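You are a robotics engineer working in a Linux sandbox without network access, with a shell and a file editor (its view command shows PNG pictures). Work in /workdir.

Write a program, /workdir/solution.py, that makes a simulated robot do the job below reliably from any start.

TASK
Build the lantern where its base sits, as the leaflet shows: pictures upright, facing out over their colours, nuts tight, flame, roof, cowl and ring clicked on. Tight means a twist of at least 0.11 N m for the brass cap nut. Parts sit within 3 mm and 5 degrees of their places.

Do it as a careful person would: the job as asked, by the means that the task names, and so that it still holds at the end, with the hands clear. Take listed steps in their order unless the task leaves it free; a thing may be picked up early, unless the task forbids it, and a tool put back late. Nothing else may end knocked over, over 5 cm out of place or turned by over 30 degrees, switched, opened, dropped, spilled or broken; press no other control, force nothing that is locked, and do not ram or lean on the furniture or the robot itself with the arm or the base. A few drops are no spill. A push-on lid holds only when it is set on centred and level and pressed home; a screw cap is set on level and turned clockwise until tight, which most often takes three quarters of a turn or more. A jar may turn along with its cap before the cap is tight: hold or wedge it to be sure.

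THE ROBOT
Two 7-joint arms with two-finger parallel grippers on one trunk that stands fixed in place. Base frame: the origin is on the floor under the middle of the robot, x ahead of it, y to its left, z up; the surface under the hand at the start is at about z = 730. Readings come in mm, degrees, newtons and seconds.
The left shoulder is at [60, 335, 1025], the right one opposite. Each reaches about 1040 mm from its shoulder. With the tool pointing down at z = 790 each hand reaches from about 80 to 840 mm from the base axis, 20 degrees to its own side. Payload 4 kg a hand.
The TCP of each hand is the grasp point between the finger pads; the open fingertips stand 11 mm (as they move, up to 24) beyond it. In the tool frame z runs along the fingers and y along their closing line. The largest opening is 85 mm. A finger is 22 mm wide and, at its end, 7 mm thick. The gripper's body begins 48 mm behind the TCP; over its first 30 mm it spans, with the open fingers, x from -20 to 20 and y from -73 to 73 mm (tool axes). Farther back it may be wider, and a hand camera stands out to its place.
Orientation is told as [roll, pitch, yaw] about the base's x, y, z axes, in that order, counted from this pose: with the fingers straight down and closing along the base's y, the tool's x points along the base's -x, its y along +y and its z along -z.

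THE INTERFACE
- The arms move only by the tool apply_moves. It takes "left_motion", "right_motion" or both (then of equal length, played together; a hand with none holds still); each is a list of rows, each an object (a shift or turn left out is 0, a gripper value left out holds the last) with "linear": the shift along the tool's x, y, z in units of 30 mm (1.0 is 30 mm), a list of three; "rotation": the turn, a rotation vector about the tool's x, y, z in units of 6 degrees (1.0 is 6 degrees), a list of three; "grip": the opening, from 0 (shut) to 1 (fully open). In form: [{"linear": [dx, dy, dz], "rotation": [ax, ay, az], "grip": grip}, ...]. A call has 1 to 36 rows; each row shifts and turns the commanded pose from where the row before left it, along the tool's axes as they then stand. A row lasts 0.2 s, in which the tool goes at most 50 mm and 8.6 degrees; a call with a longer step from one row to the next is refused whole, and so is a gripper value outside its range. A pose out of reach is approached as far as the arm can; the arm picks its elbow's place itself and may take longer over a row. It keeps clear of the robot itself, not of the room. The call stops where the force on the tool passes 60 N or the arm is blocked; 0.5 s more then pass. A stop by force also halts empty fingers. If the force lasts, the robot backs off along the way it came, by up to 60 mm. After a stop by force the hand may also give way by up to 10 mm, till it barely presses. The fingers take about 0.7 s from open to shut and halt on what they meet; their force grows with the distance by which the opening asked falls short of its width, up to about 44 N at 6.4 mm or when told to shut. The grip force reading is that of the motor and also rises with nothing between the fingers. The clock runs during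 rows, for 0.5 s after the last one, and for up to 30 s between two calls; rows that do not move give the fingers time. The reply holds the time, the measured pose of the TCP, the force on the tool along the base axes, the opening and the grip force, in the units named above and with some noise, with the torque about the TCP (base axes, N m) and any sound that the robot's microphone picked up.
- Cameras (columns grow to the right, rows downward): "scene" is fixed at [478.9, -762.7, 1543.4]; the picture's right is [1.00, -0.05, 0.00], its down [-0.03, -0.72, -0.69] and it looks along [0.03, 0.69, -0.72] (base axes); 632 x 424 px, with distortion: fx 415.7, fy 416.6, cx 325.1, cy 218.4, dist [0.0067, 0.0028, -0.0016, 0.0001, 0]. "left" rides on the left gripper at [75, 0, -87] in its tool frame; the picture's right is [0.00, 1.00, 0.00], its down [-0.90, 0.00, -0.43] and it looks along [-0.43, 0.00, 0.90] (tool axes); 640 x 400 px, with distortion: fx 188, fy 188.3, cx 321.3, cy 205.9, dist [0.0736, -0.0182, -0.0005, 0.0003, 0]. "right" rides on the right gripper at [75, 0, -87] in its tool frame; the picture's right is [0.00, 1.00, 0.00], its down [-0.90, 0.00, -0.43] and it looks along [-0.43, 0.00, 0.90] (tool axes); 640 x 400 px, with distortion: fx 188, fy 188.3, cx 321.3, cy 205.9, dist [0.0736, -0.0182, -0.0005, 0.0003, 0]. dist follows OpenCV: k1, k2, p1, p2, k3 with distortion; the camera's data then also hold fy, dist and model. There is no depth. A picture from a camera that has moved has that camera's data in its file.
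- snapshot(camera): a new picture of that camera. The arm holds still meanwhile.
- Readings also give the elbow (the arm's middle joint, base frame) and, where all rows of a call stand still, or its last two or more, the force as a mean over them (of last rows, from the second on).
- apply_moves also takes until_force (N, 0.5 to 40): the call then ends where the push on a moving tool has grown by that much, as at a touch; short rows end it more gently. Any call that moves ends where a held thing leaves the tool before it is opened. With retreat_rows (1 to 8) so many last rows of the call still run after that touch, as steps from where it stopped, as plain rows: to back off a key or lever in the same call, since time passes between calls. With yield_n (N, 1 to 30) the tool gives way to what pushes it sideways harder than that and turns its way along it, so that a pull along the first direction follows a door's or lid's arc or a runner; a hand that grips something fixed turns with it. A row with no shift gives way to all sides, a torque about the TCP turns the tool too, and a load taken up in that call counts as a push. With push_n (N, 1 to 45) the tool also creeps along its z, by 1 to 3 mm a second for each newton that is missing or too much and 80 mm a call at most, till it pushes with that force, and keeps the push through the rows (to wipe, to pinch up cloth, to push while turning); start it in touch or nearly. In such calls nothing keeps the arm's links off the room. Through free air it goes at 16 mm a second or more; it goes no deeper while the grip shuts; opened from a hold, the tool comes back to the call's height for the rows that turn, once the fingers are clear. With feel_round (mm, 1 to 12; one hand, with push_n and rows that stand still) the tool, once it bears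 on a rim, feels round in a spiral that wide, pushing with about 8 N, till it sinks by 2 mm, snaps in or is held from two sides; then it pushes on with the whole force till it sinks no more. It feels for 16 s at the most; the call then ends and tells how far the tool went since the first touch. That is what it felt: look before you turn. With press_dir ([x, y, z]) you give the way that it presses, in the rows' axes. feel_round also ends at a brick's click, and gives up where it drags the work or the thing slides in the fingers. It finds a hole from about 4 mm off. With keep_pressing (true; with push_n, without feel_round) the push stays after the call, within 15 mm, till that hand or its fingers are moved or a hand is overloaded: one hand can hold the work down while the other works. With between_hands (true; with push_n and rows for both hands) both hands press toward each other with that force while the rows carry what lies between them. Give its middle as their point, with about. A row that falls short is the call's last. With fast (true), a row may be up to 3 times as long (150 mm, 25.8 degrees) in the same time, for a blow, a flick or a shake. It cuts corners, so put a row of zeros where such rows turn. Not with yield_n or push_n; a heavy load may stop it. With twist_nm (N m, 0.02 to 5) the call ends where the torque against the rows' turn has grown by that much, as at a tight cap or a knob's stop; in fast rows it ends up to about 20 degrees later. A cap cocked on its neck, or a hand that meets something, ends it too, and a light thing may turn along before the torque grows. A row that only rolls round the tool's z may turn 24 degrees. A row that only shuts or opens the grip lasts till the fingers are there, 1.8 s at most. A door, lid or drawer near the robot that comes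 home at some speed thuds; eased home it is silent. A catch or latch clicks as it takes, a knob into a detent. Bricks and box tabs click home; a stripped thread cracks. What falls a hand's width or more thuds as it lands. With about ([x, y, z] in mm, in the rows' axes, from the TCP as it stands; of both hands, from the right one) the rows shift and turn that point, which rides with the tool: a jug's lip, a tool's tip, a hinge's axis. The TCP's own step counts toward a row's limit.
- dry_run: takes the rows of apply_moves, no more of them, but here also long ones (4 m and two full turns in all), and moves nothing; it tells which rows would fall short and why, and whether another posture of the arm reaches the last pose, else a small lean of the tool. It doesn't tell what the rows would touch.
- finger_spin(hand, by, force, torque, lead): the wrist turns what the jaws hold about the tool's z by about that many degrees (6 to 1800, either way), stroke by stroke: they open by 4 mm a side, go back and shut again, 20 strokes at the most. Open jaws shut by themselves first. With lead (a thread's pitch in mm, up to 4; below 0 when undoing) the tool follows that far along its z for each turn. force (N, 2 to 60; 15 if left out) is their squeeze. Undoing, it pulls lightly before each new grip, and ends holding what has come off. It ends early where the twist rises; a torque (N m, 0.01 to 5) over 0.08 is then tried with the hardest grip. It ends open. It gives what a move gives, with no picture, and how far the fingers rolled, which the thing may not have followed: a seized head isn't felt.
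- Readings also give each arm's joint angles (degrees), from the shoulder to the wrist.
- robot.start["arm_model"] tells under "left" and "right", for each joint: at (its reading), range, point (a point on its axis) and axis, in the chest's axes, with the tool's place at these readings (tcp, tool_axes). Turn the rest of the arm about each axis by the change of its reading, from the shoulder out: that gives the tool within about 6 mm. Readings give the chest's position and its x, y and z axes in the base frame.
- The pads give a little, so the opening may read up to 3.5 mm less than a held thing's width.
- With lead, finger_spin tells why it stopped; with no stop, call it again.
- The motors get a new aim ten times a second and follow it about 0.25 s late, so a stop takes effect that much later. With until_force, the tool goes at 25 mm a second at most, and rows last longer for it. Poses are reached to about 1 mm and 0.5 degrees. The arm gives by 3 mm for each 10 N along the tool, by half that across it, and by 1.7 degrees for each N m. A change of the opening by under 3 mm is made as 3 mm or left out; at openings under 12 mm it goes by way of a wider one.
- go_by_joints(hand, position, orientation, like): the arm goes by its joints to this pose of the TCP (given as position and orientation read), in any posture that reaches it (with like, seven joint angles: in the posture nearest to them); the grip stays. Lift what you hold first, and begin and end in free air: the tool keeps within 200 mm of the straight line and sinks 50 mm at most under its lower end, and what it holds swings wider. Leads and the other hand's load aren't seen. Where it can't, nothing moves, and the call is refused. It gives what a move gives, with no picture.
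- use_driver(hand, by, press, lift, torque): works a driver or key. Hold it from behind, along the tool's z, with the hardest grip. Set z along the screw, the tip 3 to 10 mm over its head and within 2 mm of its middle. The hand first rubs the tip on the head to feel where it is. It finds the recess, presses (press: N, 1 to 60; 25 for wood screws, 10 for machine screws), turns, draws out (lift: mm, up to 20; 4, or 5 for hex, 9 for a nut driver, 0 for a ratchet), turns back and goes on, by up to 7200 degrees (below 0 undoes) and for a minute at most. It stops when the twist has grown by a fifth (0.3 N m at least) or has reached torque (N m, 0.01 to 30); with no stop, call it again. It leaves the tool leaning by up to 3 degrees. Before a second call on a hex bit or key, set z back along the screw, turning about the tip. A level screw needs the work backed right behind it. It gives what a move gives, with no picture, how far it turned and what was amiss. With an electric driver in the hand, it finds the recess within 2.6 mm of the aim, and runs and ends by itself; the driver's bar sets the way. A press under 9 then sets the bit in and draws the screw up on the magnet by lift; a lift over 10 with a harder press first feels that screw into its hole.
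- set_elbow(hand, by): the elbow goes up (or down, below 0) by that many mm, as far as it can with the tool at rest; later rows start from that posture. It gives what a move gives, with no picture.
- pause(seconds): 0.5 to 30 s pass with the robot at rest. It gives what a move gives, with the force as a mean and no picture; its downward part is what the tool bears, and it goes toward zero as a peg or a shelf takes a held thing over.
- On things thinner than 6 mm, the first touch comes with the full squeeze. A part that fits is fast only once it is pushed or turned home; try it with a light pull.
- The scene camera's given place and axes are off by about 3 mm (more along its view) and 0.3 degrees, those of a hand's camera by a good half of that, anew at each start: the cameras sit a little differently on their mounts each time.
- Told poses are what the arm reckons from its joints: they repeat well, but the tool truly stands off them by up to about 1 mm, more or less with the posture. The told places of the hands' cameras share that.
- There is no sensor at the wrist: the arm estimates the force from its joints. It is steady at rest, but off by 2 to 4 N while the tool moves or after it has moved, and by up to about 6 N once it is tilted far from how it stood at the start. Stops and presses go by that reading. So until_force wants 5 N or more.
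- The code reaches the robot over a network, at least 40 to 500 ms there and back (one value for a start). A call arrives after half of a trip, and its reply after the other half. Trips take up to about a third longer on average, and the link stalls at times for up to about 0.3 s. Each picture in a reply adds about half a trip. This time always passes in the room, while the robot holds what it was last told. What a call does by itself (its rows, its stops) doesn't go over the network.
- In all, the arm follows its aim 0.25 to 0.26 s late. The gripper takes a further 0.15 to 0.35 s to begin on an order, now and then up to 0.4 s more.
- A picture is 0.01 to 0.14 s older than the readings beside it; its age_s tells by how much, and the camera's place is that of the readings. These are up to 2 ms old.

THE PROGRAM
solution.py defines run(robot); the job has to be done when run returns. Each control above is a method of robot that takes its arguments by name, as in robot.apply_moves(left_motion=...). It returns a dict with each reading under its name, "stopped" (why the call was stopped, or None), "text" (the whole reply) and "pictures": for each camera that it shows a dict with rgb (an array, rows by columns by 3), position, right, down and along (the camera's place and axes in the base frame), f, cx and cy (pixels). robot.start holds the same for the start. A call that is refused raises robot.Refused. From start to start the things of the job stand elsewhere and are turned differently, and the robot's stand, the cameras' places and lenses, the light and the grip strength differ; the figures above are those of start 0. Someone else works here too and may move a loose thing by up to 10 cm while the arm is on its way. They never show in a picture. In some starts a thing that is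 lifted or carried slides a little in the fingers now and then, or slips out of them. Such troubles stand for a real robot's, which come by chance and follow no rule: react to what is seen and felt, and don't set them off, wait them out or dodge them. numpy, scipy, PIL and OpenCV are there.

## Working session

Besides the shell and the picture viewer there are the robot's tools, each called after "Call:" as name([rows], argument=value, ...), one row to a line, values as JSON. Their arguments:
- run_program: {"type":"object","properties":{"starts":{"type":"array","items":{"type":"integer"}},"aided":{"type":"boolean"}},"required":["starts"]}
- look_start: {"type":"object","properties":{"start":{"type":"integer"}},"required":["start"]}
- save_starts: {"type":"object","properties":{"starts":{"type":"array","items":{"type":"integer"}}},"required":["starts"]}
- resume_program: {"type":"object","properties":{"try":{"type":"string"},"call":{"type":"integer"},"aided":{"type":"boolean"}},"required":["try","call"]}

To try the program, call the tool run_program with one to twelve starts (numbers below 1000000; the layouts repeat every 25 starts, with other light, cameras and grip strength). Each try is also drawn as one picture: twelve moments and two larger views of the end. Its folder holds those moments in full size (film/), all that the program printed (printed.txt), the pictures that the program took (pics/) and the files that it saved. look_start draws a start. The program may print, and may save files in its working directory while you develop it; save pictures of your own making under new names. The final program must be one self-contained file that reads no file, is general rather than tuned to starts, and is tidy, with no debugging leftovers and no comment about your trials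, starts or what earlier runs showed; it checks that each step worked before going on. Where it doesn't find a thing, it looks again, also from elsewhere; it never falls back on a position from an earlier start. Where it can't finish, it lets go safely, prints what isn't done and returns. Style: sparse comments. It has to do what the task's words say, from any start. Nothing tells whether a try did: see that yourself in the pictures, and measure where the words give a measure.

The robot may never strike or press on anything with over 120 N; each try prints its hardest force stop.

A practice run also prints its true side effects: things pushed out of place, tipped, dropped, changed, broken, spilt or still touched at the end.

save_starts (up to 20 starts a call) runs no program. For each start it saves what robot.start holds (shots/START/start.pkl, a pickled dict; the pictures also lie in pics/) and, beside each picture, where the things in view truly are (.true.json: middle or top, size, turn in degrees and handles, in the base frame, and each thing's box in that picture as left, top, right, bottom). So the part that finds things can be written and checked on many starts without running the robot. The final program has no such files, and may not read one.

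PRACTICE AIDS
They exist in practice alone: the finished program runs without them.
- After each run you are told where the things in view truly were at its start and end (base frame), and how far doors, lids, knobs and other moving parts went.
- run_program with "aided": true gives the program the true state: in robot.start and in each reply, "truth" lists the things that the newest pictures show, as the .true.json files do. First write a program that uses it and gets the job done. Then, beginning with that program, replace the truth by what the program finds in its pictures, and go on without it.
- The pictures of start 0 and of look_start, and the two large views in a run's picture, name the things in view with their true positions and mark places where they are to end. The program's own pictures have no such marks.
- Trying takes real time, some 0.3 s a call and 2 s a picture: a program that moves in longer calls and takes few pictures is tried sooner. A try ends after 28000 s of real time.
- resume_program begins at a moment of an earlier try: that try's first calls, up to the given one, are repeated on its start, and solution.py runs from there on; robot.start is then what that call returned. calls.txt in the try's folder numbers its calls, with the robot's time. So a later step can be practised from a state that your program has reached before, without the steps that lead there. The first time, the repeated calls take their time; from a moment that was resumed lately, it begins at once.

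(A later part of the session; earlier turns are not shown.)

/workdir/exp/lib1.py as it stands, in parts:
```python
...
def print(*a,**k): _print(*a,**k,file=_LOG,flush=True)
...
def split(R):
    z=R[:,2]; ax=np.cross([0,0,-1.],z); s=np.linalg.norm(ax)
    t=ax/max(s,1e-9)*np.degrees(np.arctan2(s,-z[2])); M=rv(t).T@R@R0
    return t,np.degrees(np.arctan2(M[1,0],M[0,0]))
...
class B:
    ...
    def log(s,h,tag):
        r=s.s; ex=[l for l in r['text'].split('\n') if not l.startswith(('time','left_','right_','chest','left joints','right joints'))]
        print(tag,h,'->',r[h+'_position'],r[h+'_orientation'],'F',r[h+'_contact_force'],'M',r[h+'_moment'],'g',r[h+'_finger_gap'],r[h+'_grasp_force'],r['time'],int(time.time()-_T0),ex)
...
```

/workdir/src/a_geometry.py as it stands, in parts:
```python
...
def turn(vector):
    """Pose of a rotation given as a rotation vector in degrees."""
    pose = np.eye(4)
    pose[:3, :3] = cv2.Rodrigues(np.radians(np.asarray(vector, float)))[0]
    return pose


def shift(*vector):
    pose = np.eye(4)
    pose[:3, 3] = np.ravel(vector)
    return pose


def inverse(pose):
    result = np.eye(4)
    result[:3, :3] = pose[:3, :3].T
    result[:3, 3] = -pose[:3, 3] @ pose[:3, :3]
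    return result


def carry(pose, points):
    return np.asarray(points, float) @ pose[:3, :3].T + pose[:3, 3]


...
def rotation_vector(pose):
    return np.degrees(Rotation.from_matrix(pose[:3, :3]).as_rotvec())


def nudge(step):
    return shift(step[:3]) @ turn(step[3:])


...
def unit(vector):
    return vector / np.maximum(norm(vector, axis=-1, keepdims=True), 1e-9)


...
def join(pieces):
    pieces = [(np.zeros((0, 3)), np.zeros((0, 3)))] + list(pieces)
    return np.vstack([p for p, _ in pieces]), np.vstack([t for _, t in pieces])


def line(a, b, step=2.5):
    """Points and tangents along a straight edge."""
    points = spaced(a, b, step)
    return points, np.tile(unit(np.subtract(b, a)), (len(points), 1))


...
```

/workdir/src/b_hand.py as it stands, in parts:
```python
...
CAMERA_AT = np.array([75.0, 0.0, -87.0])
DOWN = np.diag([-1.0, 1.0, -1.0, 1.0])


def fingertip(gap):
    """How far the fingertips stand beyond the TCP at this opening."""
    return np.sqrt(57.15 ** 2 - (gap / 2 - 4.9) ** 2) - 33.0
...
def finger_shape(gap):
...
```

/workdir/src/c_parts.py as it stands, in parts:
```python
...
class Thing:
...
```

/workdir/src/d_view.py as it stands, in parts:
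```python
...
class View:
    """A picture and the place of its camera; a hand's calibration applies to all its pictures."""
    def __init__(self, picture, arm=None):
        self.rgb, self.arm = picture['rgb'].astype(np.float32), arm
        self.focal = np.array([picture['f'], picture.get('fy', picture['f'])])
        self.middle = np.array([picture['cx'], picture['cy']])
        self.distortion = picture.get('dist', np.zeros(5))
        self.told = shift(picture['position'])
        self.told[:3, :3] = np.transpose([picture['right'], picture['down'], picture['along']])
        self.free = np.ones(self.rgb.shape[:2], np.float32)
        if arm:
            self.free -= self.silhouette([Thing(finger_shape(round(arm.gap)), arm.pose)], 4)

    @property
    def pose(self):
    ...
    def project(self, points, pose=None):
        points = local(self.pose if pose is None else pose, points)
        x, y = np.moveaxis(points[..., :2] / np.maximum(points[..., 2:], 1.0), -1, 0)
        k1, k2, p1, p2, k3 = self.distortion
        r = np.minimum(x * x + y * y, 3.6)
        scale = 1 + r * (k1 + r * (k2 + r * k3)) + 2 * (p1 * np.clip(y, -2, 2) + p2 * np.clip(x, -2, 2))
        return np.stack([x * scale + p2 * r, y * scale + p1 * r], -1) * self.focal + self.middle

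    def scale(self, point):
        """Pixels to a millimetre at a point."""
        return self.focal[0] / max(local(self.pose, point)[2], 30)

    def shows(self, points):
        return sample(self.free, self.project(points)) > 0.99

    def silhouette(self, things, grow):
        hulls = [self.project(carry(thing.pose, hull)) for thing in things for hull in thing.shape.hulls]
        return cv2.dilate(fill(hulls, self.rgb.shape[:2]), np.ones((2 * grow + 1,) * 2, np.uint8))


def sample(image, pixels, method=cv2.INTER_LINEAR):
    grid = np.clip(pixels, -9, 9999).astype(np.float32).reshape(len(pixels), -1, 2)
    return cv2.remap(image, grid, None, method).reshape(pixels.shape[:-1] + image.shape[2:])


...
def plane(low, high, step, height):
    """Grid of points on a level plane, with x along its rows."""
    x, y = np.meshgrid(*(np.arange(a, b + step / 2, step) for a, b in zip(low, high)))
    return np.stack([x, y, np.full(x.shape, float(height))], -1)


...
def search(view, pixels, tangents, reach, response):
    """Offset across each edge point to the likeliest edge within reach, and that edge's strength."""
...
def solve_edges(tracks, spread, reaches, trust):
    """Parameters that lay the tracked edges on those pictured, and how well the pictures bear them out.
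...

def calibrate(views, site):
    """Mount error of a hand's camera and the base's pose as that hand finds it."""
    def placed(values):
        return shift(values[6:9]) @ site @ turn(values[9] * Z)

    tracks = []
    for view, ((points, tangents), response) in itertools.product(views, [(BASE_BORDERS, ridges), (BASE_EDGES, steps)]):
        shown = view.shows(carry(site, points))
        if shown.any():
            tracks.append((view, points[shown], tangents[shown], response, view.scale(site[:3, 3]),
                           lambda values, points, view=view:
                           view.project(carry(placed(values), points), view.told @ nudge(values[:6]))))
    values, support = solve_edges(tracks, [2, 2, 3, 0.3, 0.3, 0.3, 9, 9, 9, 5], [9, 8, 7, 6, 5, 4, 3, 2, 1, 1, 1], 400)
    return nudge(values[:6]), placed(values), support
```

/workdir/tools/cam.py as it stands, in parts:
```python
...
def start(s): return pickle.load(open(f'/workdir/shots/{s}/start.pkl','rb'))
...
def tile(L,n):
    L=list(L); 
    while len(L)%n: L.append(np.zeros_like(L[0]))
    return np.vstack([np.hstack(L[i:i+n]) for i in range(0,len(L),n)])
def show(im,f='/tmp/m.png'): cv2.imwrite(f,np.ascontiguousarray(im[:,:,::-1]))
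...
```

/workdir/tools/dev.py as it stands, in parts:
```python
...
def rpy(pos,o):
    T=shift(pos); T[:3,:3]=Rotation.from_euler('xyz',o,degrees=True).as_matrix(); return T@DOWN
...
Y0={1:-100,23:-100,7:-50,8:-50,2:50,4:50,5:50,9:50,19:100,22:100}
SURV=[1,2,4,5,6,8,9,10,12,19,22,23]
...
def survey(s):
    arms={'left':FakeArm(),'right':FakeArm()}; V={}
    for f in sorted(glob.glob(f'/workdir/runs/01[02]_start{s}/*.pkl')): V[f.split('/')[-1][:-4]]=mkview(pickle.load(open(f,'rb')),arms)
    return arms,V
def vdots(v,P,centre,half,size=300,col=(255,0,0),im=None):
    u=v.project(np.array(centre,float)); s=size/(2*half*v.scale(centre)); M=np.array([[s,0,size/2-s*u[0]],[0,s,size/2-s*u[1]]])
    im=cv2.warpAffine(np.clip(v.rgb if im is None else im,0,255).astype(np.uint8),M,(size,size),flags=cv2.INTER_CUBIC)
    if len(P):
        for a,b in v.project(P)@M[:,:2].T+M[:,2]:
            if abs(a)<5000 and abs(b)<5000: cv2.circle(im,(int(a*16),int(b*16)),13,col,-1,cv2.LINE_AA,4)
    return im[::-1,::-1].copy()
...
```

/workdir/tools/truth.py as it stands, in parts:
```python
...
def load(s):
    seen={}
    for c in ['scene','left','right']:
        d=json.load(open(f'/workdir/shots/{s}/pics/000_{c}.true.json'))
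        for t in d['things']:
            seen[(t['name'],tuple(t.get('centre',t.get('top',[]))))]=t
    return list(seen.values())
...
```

View /tmp/m.png

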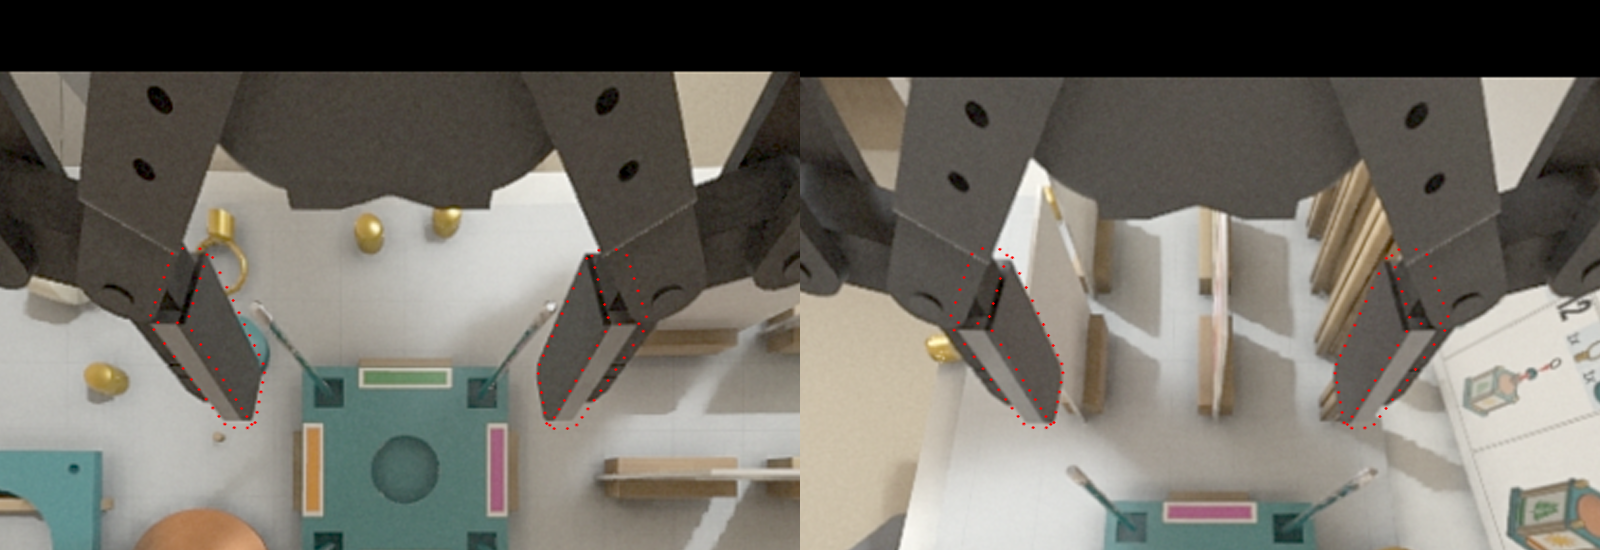

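```bash
cd /workdir && cat > /tmp/v.py <<'E'
import sys,time; sys.path.insert(0,'/workdir/tools')
from dev import *
np.set_printoptions(precision=3)
for s in (0,3,7,11,19,24):
    st=start(s)
    for side in('left','right'):
        p=st['pictures'][side]; v=View(p); M=inverse(rpy(st[side+'_position'],st[side+'_orientation']))@v.told
        print(s,side[0],M[:3,3],M[:3,2],p['f'],p['dist'][:2],st[side+'_position'],st[side+'_orientation'])
    print(st['chest position'],st['chest axes'][0])
print(st['arm_model']['left'])
E
python3 /tmp/v.py
```

```text
0 l [ 75.699  -0.732 -87.   ] [-0.432 -0.001  0.902] 188.0 [ 0.074 -0.018] [524.7, 142.9, 997.4] [0.0, 0.0, -0.1]
0 r [ 75.001   0.669 -86.5  ] [-0.432 -0.     0.902] 188.0 [ 0.074 -0.018] [484.8, -244.4, 1009.6] [0.0, 0.0, -0.1]
[-0.1, -0.1, 1024.7] [1.0, -0.0004, 0.0]
3 l [ 75.099  -0.531 -87.2  ] [-0.429  0.001  0.903] 188.0 [ 0.074 -0.018] [533.8, 100.2, 1020.9] [0.0, 0.0, -0.1]
3 r [ 74.95    0.969 -86.931] [-0.429  0.001  0.903] 188.0 [ 0.074 -0.018] [537.6, -323.7, 992.6] [0.0, -0.1, -0.1]
[-0.1, -0.0, 1024.7] [1.0, -0.0004, 0.0]
7 l [ 75.448  -0.232 -87.232] [-0.431  0.     0.902] 188.0 [ 0.074 -0.018] [534.7, 95.8, 1004.6] [0.0, -0.1, -0.1]
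7 r [ 74.646   0.861 -86.73 ] [-0.43   0.001  0.903] 188.0 [ 0.074 -0.018] [471.3, -271.3, 1035.0] [0.0, -0.1, 0.2]
[-0.0, 0.1, 1024.8] [1.0, -0.0004, 0.0]
11 l [ 75.147  -0.331 -87.531] [-0.43   0.001  0.903] 188.0 [ 0.074 -0.018] [449.3, 98.6, 1067.4] [0.0, -0.1, -0.1]
11 r [ 74.901   0.769 -87.   ] [-0.431  0.002  0.902] 188.0 [ 0.074 -0.018] [495.6, -223.2, 1022.5] [0.0, 0.0, -0.1]
[0.1, -0.0, 1024.7] [1.0, -0.0004, 0.0]
19 l [ 75.047  -0.531 -87.331] [-0.431  0.001  0.903] 188.0 [ 0.074 -0.018] [513.6, 359.7, 992.7] [0.0, -0.1, -0.1]
19 r [ 75.3     0.949 -86.702] [-0.431  0.     0.902] 188.0 [ 0.074 -0.018] [524.5, -142.0, 996.3] [-0.1, 0.0, 0.0]
[-0.1, 0.1, 1024.9] [1.0, -0.0004, 0.0]
24 l [ 75.1  -0.6 -87.3] [-0.43   0.002  0.903] 188.0 [ 0.074 -0.018] [525.9, 136.4, 984.4] [0.0, 0.0, 0.0]
24 r [ 74.648   0.5   -86.93 ] [-0.429  0.002  0.903] 188.0 [ 0.074 -0.018] [505.7, -275.9, 1012.3] [0.0, -0.1, 0.0]
[0.0, 0.0, 1024.7] [1.0, 0.0, 0.0]
{'at': [5.1, 32.57, -29.62, 77.99, 16.11, 73.61, 144.59], 'range': [[-175.0, 175.0], [-126.0, 126.0], [-175.0, 175.0], [2.0, 145.0], [-175.0, 175.0], [-117.0, 117.0], [-175.0, 175.0]], 'point': [[60.0, 330.0, -128.4], [60.5, 335.4, 0.0], [173.8, 331.6, 177.3], [283.5, 316.3, 356.3], [443.4, 195.3, 299.1], [526.2, 136.3, 269.2], [526.1, 136.3, 101.8]], 'axis': [[0.0, 0.0, -1.0], [0.0889, 0.996, 0.0], [0.5361, -0.0478, 0.8428], [0.4921, 0.8289, -0.266], [0.7824, -0.5551, -0.2823], [0.5787, 0.8155, 0.0002], [0.0, 0.0003, -1.0]], 'slides': [False, False, False, False, False, False, False], 'tcp': [526.1, 136.3, -40.3], 'tool_axes': [[-1.0, -0.0008, 0.0], [-0.0008, 1.0, 0.0003], [0.0, 0.0003, -1.0]]}
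```

```bash
cd /workdir && cat > /tmp/v.py <<'E'
import sys,time; sys.path.insert(0,'/workdir/tools')
from dev import *
for n in 'sr0 cr0 cr1 cr2 cr3 sl0 cl0 cl1 cl2 cl3'.split():
    A=[]
    for s in SURV:
        p=pickle.load(open(f'/workdir/runs/010_start{s}/{n}.pkl','rb')); T=shift(p['tool'][0]); T[:3,:3]=p['tool'][1]; M=inverse(T)@View(p).told
        A.append(np.r_[M[:3,3],rotation_vector(M@inverse(turn(-25.5*Y)@turn(90*Z)))])
    print(n,np.mean(A,0),np.std(A,0),A[0],A[1][:3])
E
python3 /tmp/v.py
```

```text
sr0 [ 74.65   0.72 -86.93  -0.04   0.04   0.  ] [0.18 0.31 0.36 0.06 0.06 0.05] [ 74.85   0.27 -87.17  -0.03   0.08   0.06] [ 74.6    0.45 -86.56]
cr0 [ 74.74   0.89 -87.12   0.1    0.09  -0.01] [0.31 0.21 0.46 0.1  0.11 0.05] [ 74.9    0.58 -86.54  -0.04  -0.02   0.08] [ 74.19   1.21 -87.21]
cr1 [ 74.94   0.84 -86.94  -0.02   0.01   0.04] [0.42 0.26 0.32 0.05 0.05 0.09] [ 74.56   0.9  -86.67   0.    -0.01   0.09] [ 75.16   1.29 -87.49]
cr2 [ 74.91   0.63 -87.03   0.05   0.03  -0.04] [0.19 0.23 0.24 0.09 0.07 0.1 ] [ 74.95   0.34 -86.92  -0.04   0.02  -0.02] [ 75.22   0.85 -87.24]
cr3 [ 74.94   0.69 -86.92   0.02  -0.02  -0.05] [0.31 0.27 0.26 0.06 0.07 0.15] [ 74.74   0.64 -86.81   0.04  -0.04  -0.05] [ 74.47   0.82 -86.3 ]
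sl0 [ 75.23  -0.56 -87.4   -0.06   0.06  -0.01] [0.17 0.3  0.22 0.07 0.06 0.07] [ 75.    -0.47 -87.5   -0.16   0.06   0.18] [ 75.15  -0.84 -87.33]
cl0 [ 75.35  -0.55 -87.09  -0.02   0.    -0.08] [0.18 0.23 0.37 0.06 0.05 0.05] [ 75.16  -0.7  -86.66  -0.1    0.04  -0.04] [ 75.14  -0.64 -87.48]
cl1 [ 75.4   -0.22 -87.35  -0.01   0.01   0.04] [0.39 0.37 0.47 0.04 0.08 0.1 ] [ 75.1    0.05 -87.3   -0.05   0.03   0.25] [ 75.15  -0.41 -86.67]
cl2 [ 75.2   -0.47 -87.07   0.04   0.03   0.  ] [0.21 0.32 0.44 0.06 0.06 0.07] [ 74.62   0.34 -87.09  -0.07   0.06   0.11] [ 75.41  -0.75 -86.74]
cl3 [ 75.33  -0.37 -87.11   0.01   0.03   0.07] [0.34 0.24 0.32 0.05 0.07 0.06] [ 74.95  -0.39 -87.1    0.05  -0.03   0.15] [ 75.23  -0.5  -87.  ]
```

```bash
cd /workdir && python3 - <<'E'
s=open('src/d_view.py').read()
s=s.replace('''        if arm:
            self.free -= self.silhouette([Thing(finger_shape(round(arm.gap)), arm.pose)], 4)
''','''        if arm:
            self.on_tool = inverse(arm.pose) @ shift(arm.bias) @ self.told
            self.free -= self.silhouette([Thing(finger_shape(round(arm.gap)), arm.pose)], 3)
''')
s=s.replace("[9, 8, 7, 6, 5, 4, 3, 2, 1, 1, 1], 400)","[7, 6, 6, 5, 5, 4, 3, 2, 1, 1, 1], 100)")
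open('src/d_view.py','w').write(s)
E
cat > /tmp/v.py <<'E'
import sys,time; sys.path.insert(0,'/workdir/tools')
from dev import *
A=[]
for s in SURV:
    arms,V=survey(s)
    for side in('left','right'):
        vs=[v for n,v in V.items() if n[:2]=='c'+side[0]]
        m,site,sup=calibrate(vs,shift(660,-25+Y0.get(s,0),759))
        cam=np.mean([v.on_tool for v in V.values() if v.arm is arms[side]],0)@m; row=[]
        for a,b,d in [((-11,43.3,-20),(-11,43.3,5),Y),((-8,43.3,9),(8,43.3,9),Y),((11,44.5,9),(11,48,9),Z),((16,8,-57),(16,16,-57),Z)]:
            for sg in(-1,1):
                f=np.array([1,sg,1]); P,T=line(f*a,f*b,1); o=[]
                for v in vs:
                    px=v.project(P,cam); n,mi,st=search(v,px,unit(v.project(P+.1*T,cam)-px),5,steps)
                    o+=list((mi/np.sum((v.project(P+.1*d*f,cam)-px)*n*10,1))[st>10])
                row.append(np.median(o))
        A.append(row+[site[2,3]-759,sup]); 
A=np.array(A); print(A[:8]); 
for k in(0,1): print(np.nanmedian(A[k::2],0),np.nanstd(A[k::2],0))
E
python3 /tmp/v.py 2>/dev/null
```

```text
[[-1.06 -0.11 -1.83 -0.95 -1.84 -2.01   nan   nan -0.58  0.77]
 [-0.76 -0.3  -1.59 -1.12 -2.12 -2.08   nan   nan -0.93  0.71]
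 [-0.9  -0.64 -1.36 -1.28 -2.4  -2.46  1.17  1.14 -0.46  0.82]
 [-1.79 -0.09 -2.1  -0.68 -2.85 -2.69  0.8    nan  0.02  0.76]
 [-0.71 -0.61 -1.24 -1.21 -2.84 -2.32  1.03  1.11 -0.55  0.79]
 [-0.93 -0.57 -1.24 -1.08 -3.8  -2.87  0.83  1.09 -0.57  0.72]
 [-0.92 -0.37 -1.85 -1.66 -1.36 -0.43   nan   nan -1.97  0.81]
 [-1.32 -1.06 -1.69 -1.54 -2.54 -2.97  1.09   nan -0.23  0.75]]
[-0.81 -0.36 -1.57 -1.25 -1.8  -1.87  1.14  1.13 -0.76  0.78] [0.33 0.32 0.35 0.34 0.51 0.57 0.08 0.01 0.54 0.03]
[-1.14 -0.34 -1.59 -1.   -2.75 -2.59  0.89  1.11 -0.22  0.73] [0.42 0.3  0.31 0.29 0.48 0.36 0.12 0.04 0.28 0.03]
```

```bash
cd /workdir && python3 - <<'E'
s=open('src/d_view.py').read()
a=s.index('def calibrate')
s=s[:a]+'''def calibrate(views, site):
    """Mount error of a hand's camera and the base's pose as that hand finds it."""
    on_tool = np.mean([view.on_tool for view in views], 0)

    def placed(values):
        return shift(values[6:9]) @ site @ turn(values[9] * Z)

    tracks = []
    for view in views:
        tracks.append((view, *PAD_EDGES, steps, 1.2,
                       lambda values, points, view=view: view.project(points, on_tool @ nudge(values[:6]))))
        for (points, tangents), response in (BASE_BORDERS, ridges), (BASE_EDGES, steps):
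            shown = view.shows(carry(site, points))
            if shown.any():
                tracks.append((view, points[shown], tangents[shown], response, view.scale(site[:3, 3]),
                               lambda values, points, view=view:
                               view.project(carry(placed(values), points), view.told @ nudge(values[:6]))))
    spread, reaches = [2, 2, 3, 0.2, 0.2, 0.2, 9, 9, 9, 5], [7, 6, 6, 5, 5, 4, 3, 2, 1, 1, 1]
    values, support = solve_edges(tracks, spread, reaches, 100)
    return nudge(values[:6]), placed(values), support
'''
open('src/d_view.py','w').write(s)
s=open('src/b_hand.py').read()
s=s.replace('''DOWN = np.diag([-1.0, 1.0, -1.0, 1.0])
''','''DOWN = np.diag([-1.0, 1.0, -1.0, 1.0])
PAD_EDGES = join(line(np.multiply(a, (1, side, 1)), np.multiply(b, (1, side, 1)), step) for side in (-1, 1)
                 for a, b, step in [((-11, 42.6, -20), (-11, 42.6, 5), 3), ((-8, 42.6, 11), (7, 42.6, 11), 3),
                                    ((8.5, 44.5, 10), (8.5, 48, 10), 0.5)])
''')
open('src/b_hand.py','w').write(s)
E
cat >> tools/dev.py <<'E'
def calibrated(s):
    arms,V=survey(s); site=shift(660,-25+Y0.get(s,0),759)
    for side,a in arms.items():
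        a.mount,a.site,a.sup=calibrate([v for n,v in V.items() if n[:2]=='c'+side[0]],site@nudge(np.array([1.5,-1.5,0,0,0,1]))); a.bias=site[:3,3]-a.site[:3,3]
    return arms,V,site
def truths(V):
    out={}
    for v in V.values():
        for t in v.truth or []:
            if not any(k[0]==t['name'] and norm(np.subtract(k[1],t['centre']))<12 for k in out): out[t['name'],tuple(t['centre'])]=t
    return list(out.values())
E
cat > /tmp/v.py <<'E'
import sys,time; sys.path.insert(0,'/workdir/tools')
from dev import *
import collections
A=[]; C=collections.defaultdict(list)
for s in SURV:
    arms,V,site=calibrated(s); A+=[np.r_[a.bias,rotation_vector(a.site)[2],a.sup] for a in arms.values()]
    T=truths(V)
    for n,v in V.items():
        if not v.arm: continue
        P=carry(site,plane(BOARD_LOW,BOARD_HIGH,10,BOARD).reshape(-1,3)); P=P[v.shows(P)]
        if len(P)<50: continue
        lg=lambda c: np.c_[np.log((c[:,0]+4)/(c[:,1]+4)),np.log((c[:,1]+4)/(c[:,2]+4)),np.log(c[:,1]+4)]
        w=np.median(lg(sample(v.rgb,v.project(P))),0); C['white'].append(w)
        ex=[('table',carry(site,(-100,-450,-29)),20),('table2',carry(site,(165,-200,-29)),10),('table3',carry(site,(-100,400,-29)),10),('roof',carry(site,(80,-150,10)),20),('base',carry(site,(35,0,0)),5),('wood',carry(site,(100,215,100)),5)]+[('mark%d'%k,carry(site@q,(66,0,0)),2) for k,q in enumerate(QUARTERS)]
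        for name,c,r in ex+[(t['name'],t['centre'],min(t['size'])*0.3) for t in T if not any(k in t['name'] for k in('panel','post','frame','base'))]:
            P=np.array(c)+np.random.uniform(-r,r,(60,3))*(1,1,0.3)
            if v.shows(P).all() and norm(P[0]-v.eye)<380: C[name].append(np.median(lg(sample(v.rgb,v.project(P))),0)-w)
A=np.array(A)
for k in(0,1): print(A[k::2].mean(0),A[k::2].std(0),abs(A[k::2]).max(0))
for k,c in C.items(): print(k.ljust(16),len(c),*np.percentile(c,[10,30,50,70,90],axis=0).T)
E
python3 /tmp/v.py
```

```text
[-0.03 -0.05  0.67  0.08  0.77] [0.55 0.51 0.54 0.11 0.02] [1.22 1.09 2.03 0.4  0.81]
[ 0.16 -0.06  0.41 -0.03  0.72] [0.53 0.5  0.34 0.08 0.03] [1.14 1.22 1.   0.15 0.76]
white            156 [-0.02 -0.    0.01  0.02  0.04] [0.03 0.05 0.08 0.09 0.11] [4.57 4.66 4.74 4.83 4.94]
base             108 [-0.67 -0.63 -0.56 -0.55 -0.53] [-0.07 -0.02 -0.    0.01  0.02] [-0.54 -0.44 -0.39 -0.32 -0.02]
mark0            108 [-0.66 -0.57 -0.52 -0.48 -0.44] [-0.55 -0.53 -0.46 -0.45 -0.43] [-0.59 -0.55 -0.49 -0.28 -0.17]
mark1            108 [0.76 0.83 0.88 0.91 0.94] [-0.62 -0.59 -0.56 -0.53 -0.49] [-0.98 -0.85 -0.78 -0.6  -0.3 ]
mark2            133 [-0.58 -0.54 -0.51 -0.48 -0.46] [0.38 0.42 0.45 0.53 0.58] [-0.43 -0.26 -0.12  0.04  0.25]
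mark3            96 [0.49 0.51 0.55 0.56 0.59] [0.91 0.98 1.02 1.06 1.11] [-0.35 -0.25 -0.14  0.01  0.15]
brass cap nut    206 [0.22 0.26 0.28 0.29 0.32] [0.84 0.93 0.98 1.01 1.06] [-0.38 -0.23 -0.14 -0.06  0.06]
candle cup       62 [0.26 0.36 0.4  0.42 0.45] [0.9  1.2  1.33 1.51 1.61] [-0.8  -0.62 -0.54 -0.41 -0.06]
roof             40 [0.58 0.59 0.61 0.63 0.65] [0.54 0.56 0.57 0.59 0.61] [-0.97 -0.86 -0.82 -0.75 -0.68]
wood             36 [0.21 0.22 0.22 0.23 0.24] [0.31 0.32 0.33 0.35 0.36] [-0.07  0.01  0.05  0.1   0.14]
table3           24 [-0.02 -0.01 -0.    0.01  0.01] [-0.02 -0.02 -0.02 -0.01  0.  ] [0.39 0.43 0.46 0.51 0.56]
table            16 [0.02 0.03 0.03 0.03 0.09] [0.02 0.03 0.04 0.04 0.12] [-0.05  0.15  0.24  0.31  0.35]
battery          18 [-0.11 -0.02 -0.   -0.    0.01] [-0.54 -0.36 -0.03 -0.02 -0.01] [-1.08 -0.68 -0.01  0.17  0.22]
flame top        46 [0.05 0.06 0.07 0.08 0.11] [0.09 0.1  0.13 0.15 0.2 ] [-0.08  0.19  0.31  0.49  0.59]
candle body      19 [0.05 0.09 0.1  0.11 0.12] [0.11 0.18 0.2  0.24 0.28] [-1.04 -0.86 -0.7  -0.13  0.3 ]
```

```bash
cd /workdir && cat > /tmp/v.py <<'E'
import sys,time; sys.path.insert(0,'/workdir/tools')
from dev import *
L=[];M=[]
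for s in SURV:
    arms,V,site=calibrated(s)
    for t in truths(V):
        if t['name'] not in('candle body','flame top'): continue
        c=np.array(t['centre']); ok=[v for v in V.values() if v.arm and v.shows(c+np.array([[20,20,0],[-20,-20,0],[20,-20,0],[-20,20,0]])).all()]
        if not ok: print('none',s,t['name'],c); continue
        v=min(ok,key=lambda v:norm(v.eye-c))
        P=carry(site,plane(BOARD_LOW,BOARD_HIGH,10,BOARD).reshape(-1,3)); P=P[v.shows(P)]
        lg=np.log(cv2.GaussianBlur(v.rgb,(0,0),1)+4); f=np.dstack([lg[...,0]-lg[...,1],lg[...,1]-lg[...,2],lg[...,1]]); f-=np.median(sample(f,v.project(P)),0)
        idx=f[...,1]+0.3*f[...,0]+0.15*np.clip(f[...,2],-0.5,0.2)
        L.append(np.vstack([vdots(v,[],c,70,130),vdots(v,[],c,70,130,im=cv2.applyColorMap(np.clip(idx*1000,0,255).astype(np.uint8),cv2.COLORMAP_JET)[...,::-1])]))
show(tile(L,12))
E
python3 /tmp/v.py
```

```text
(no output)
```

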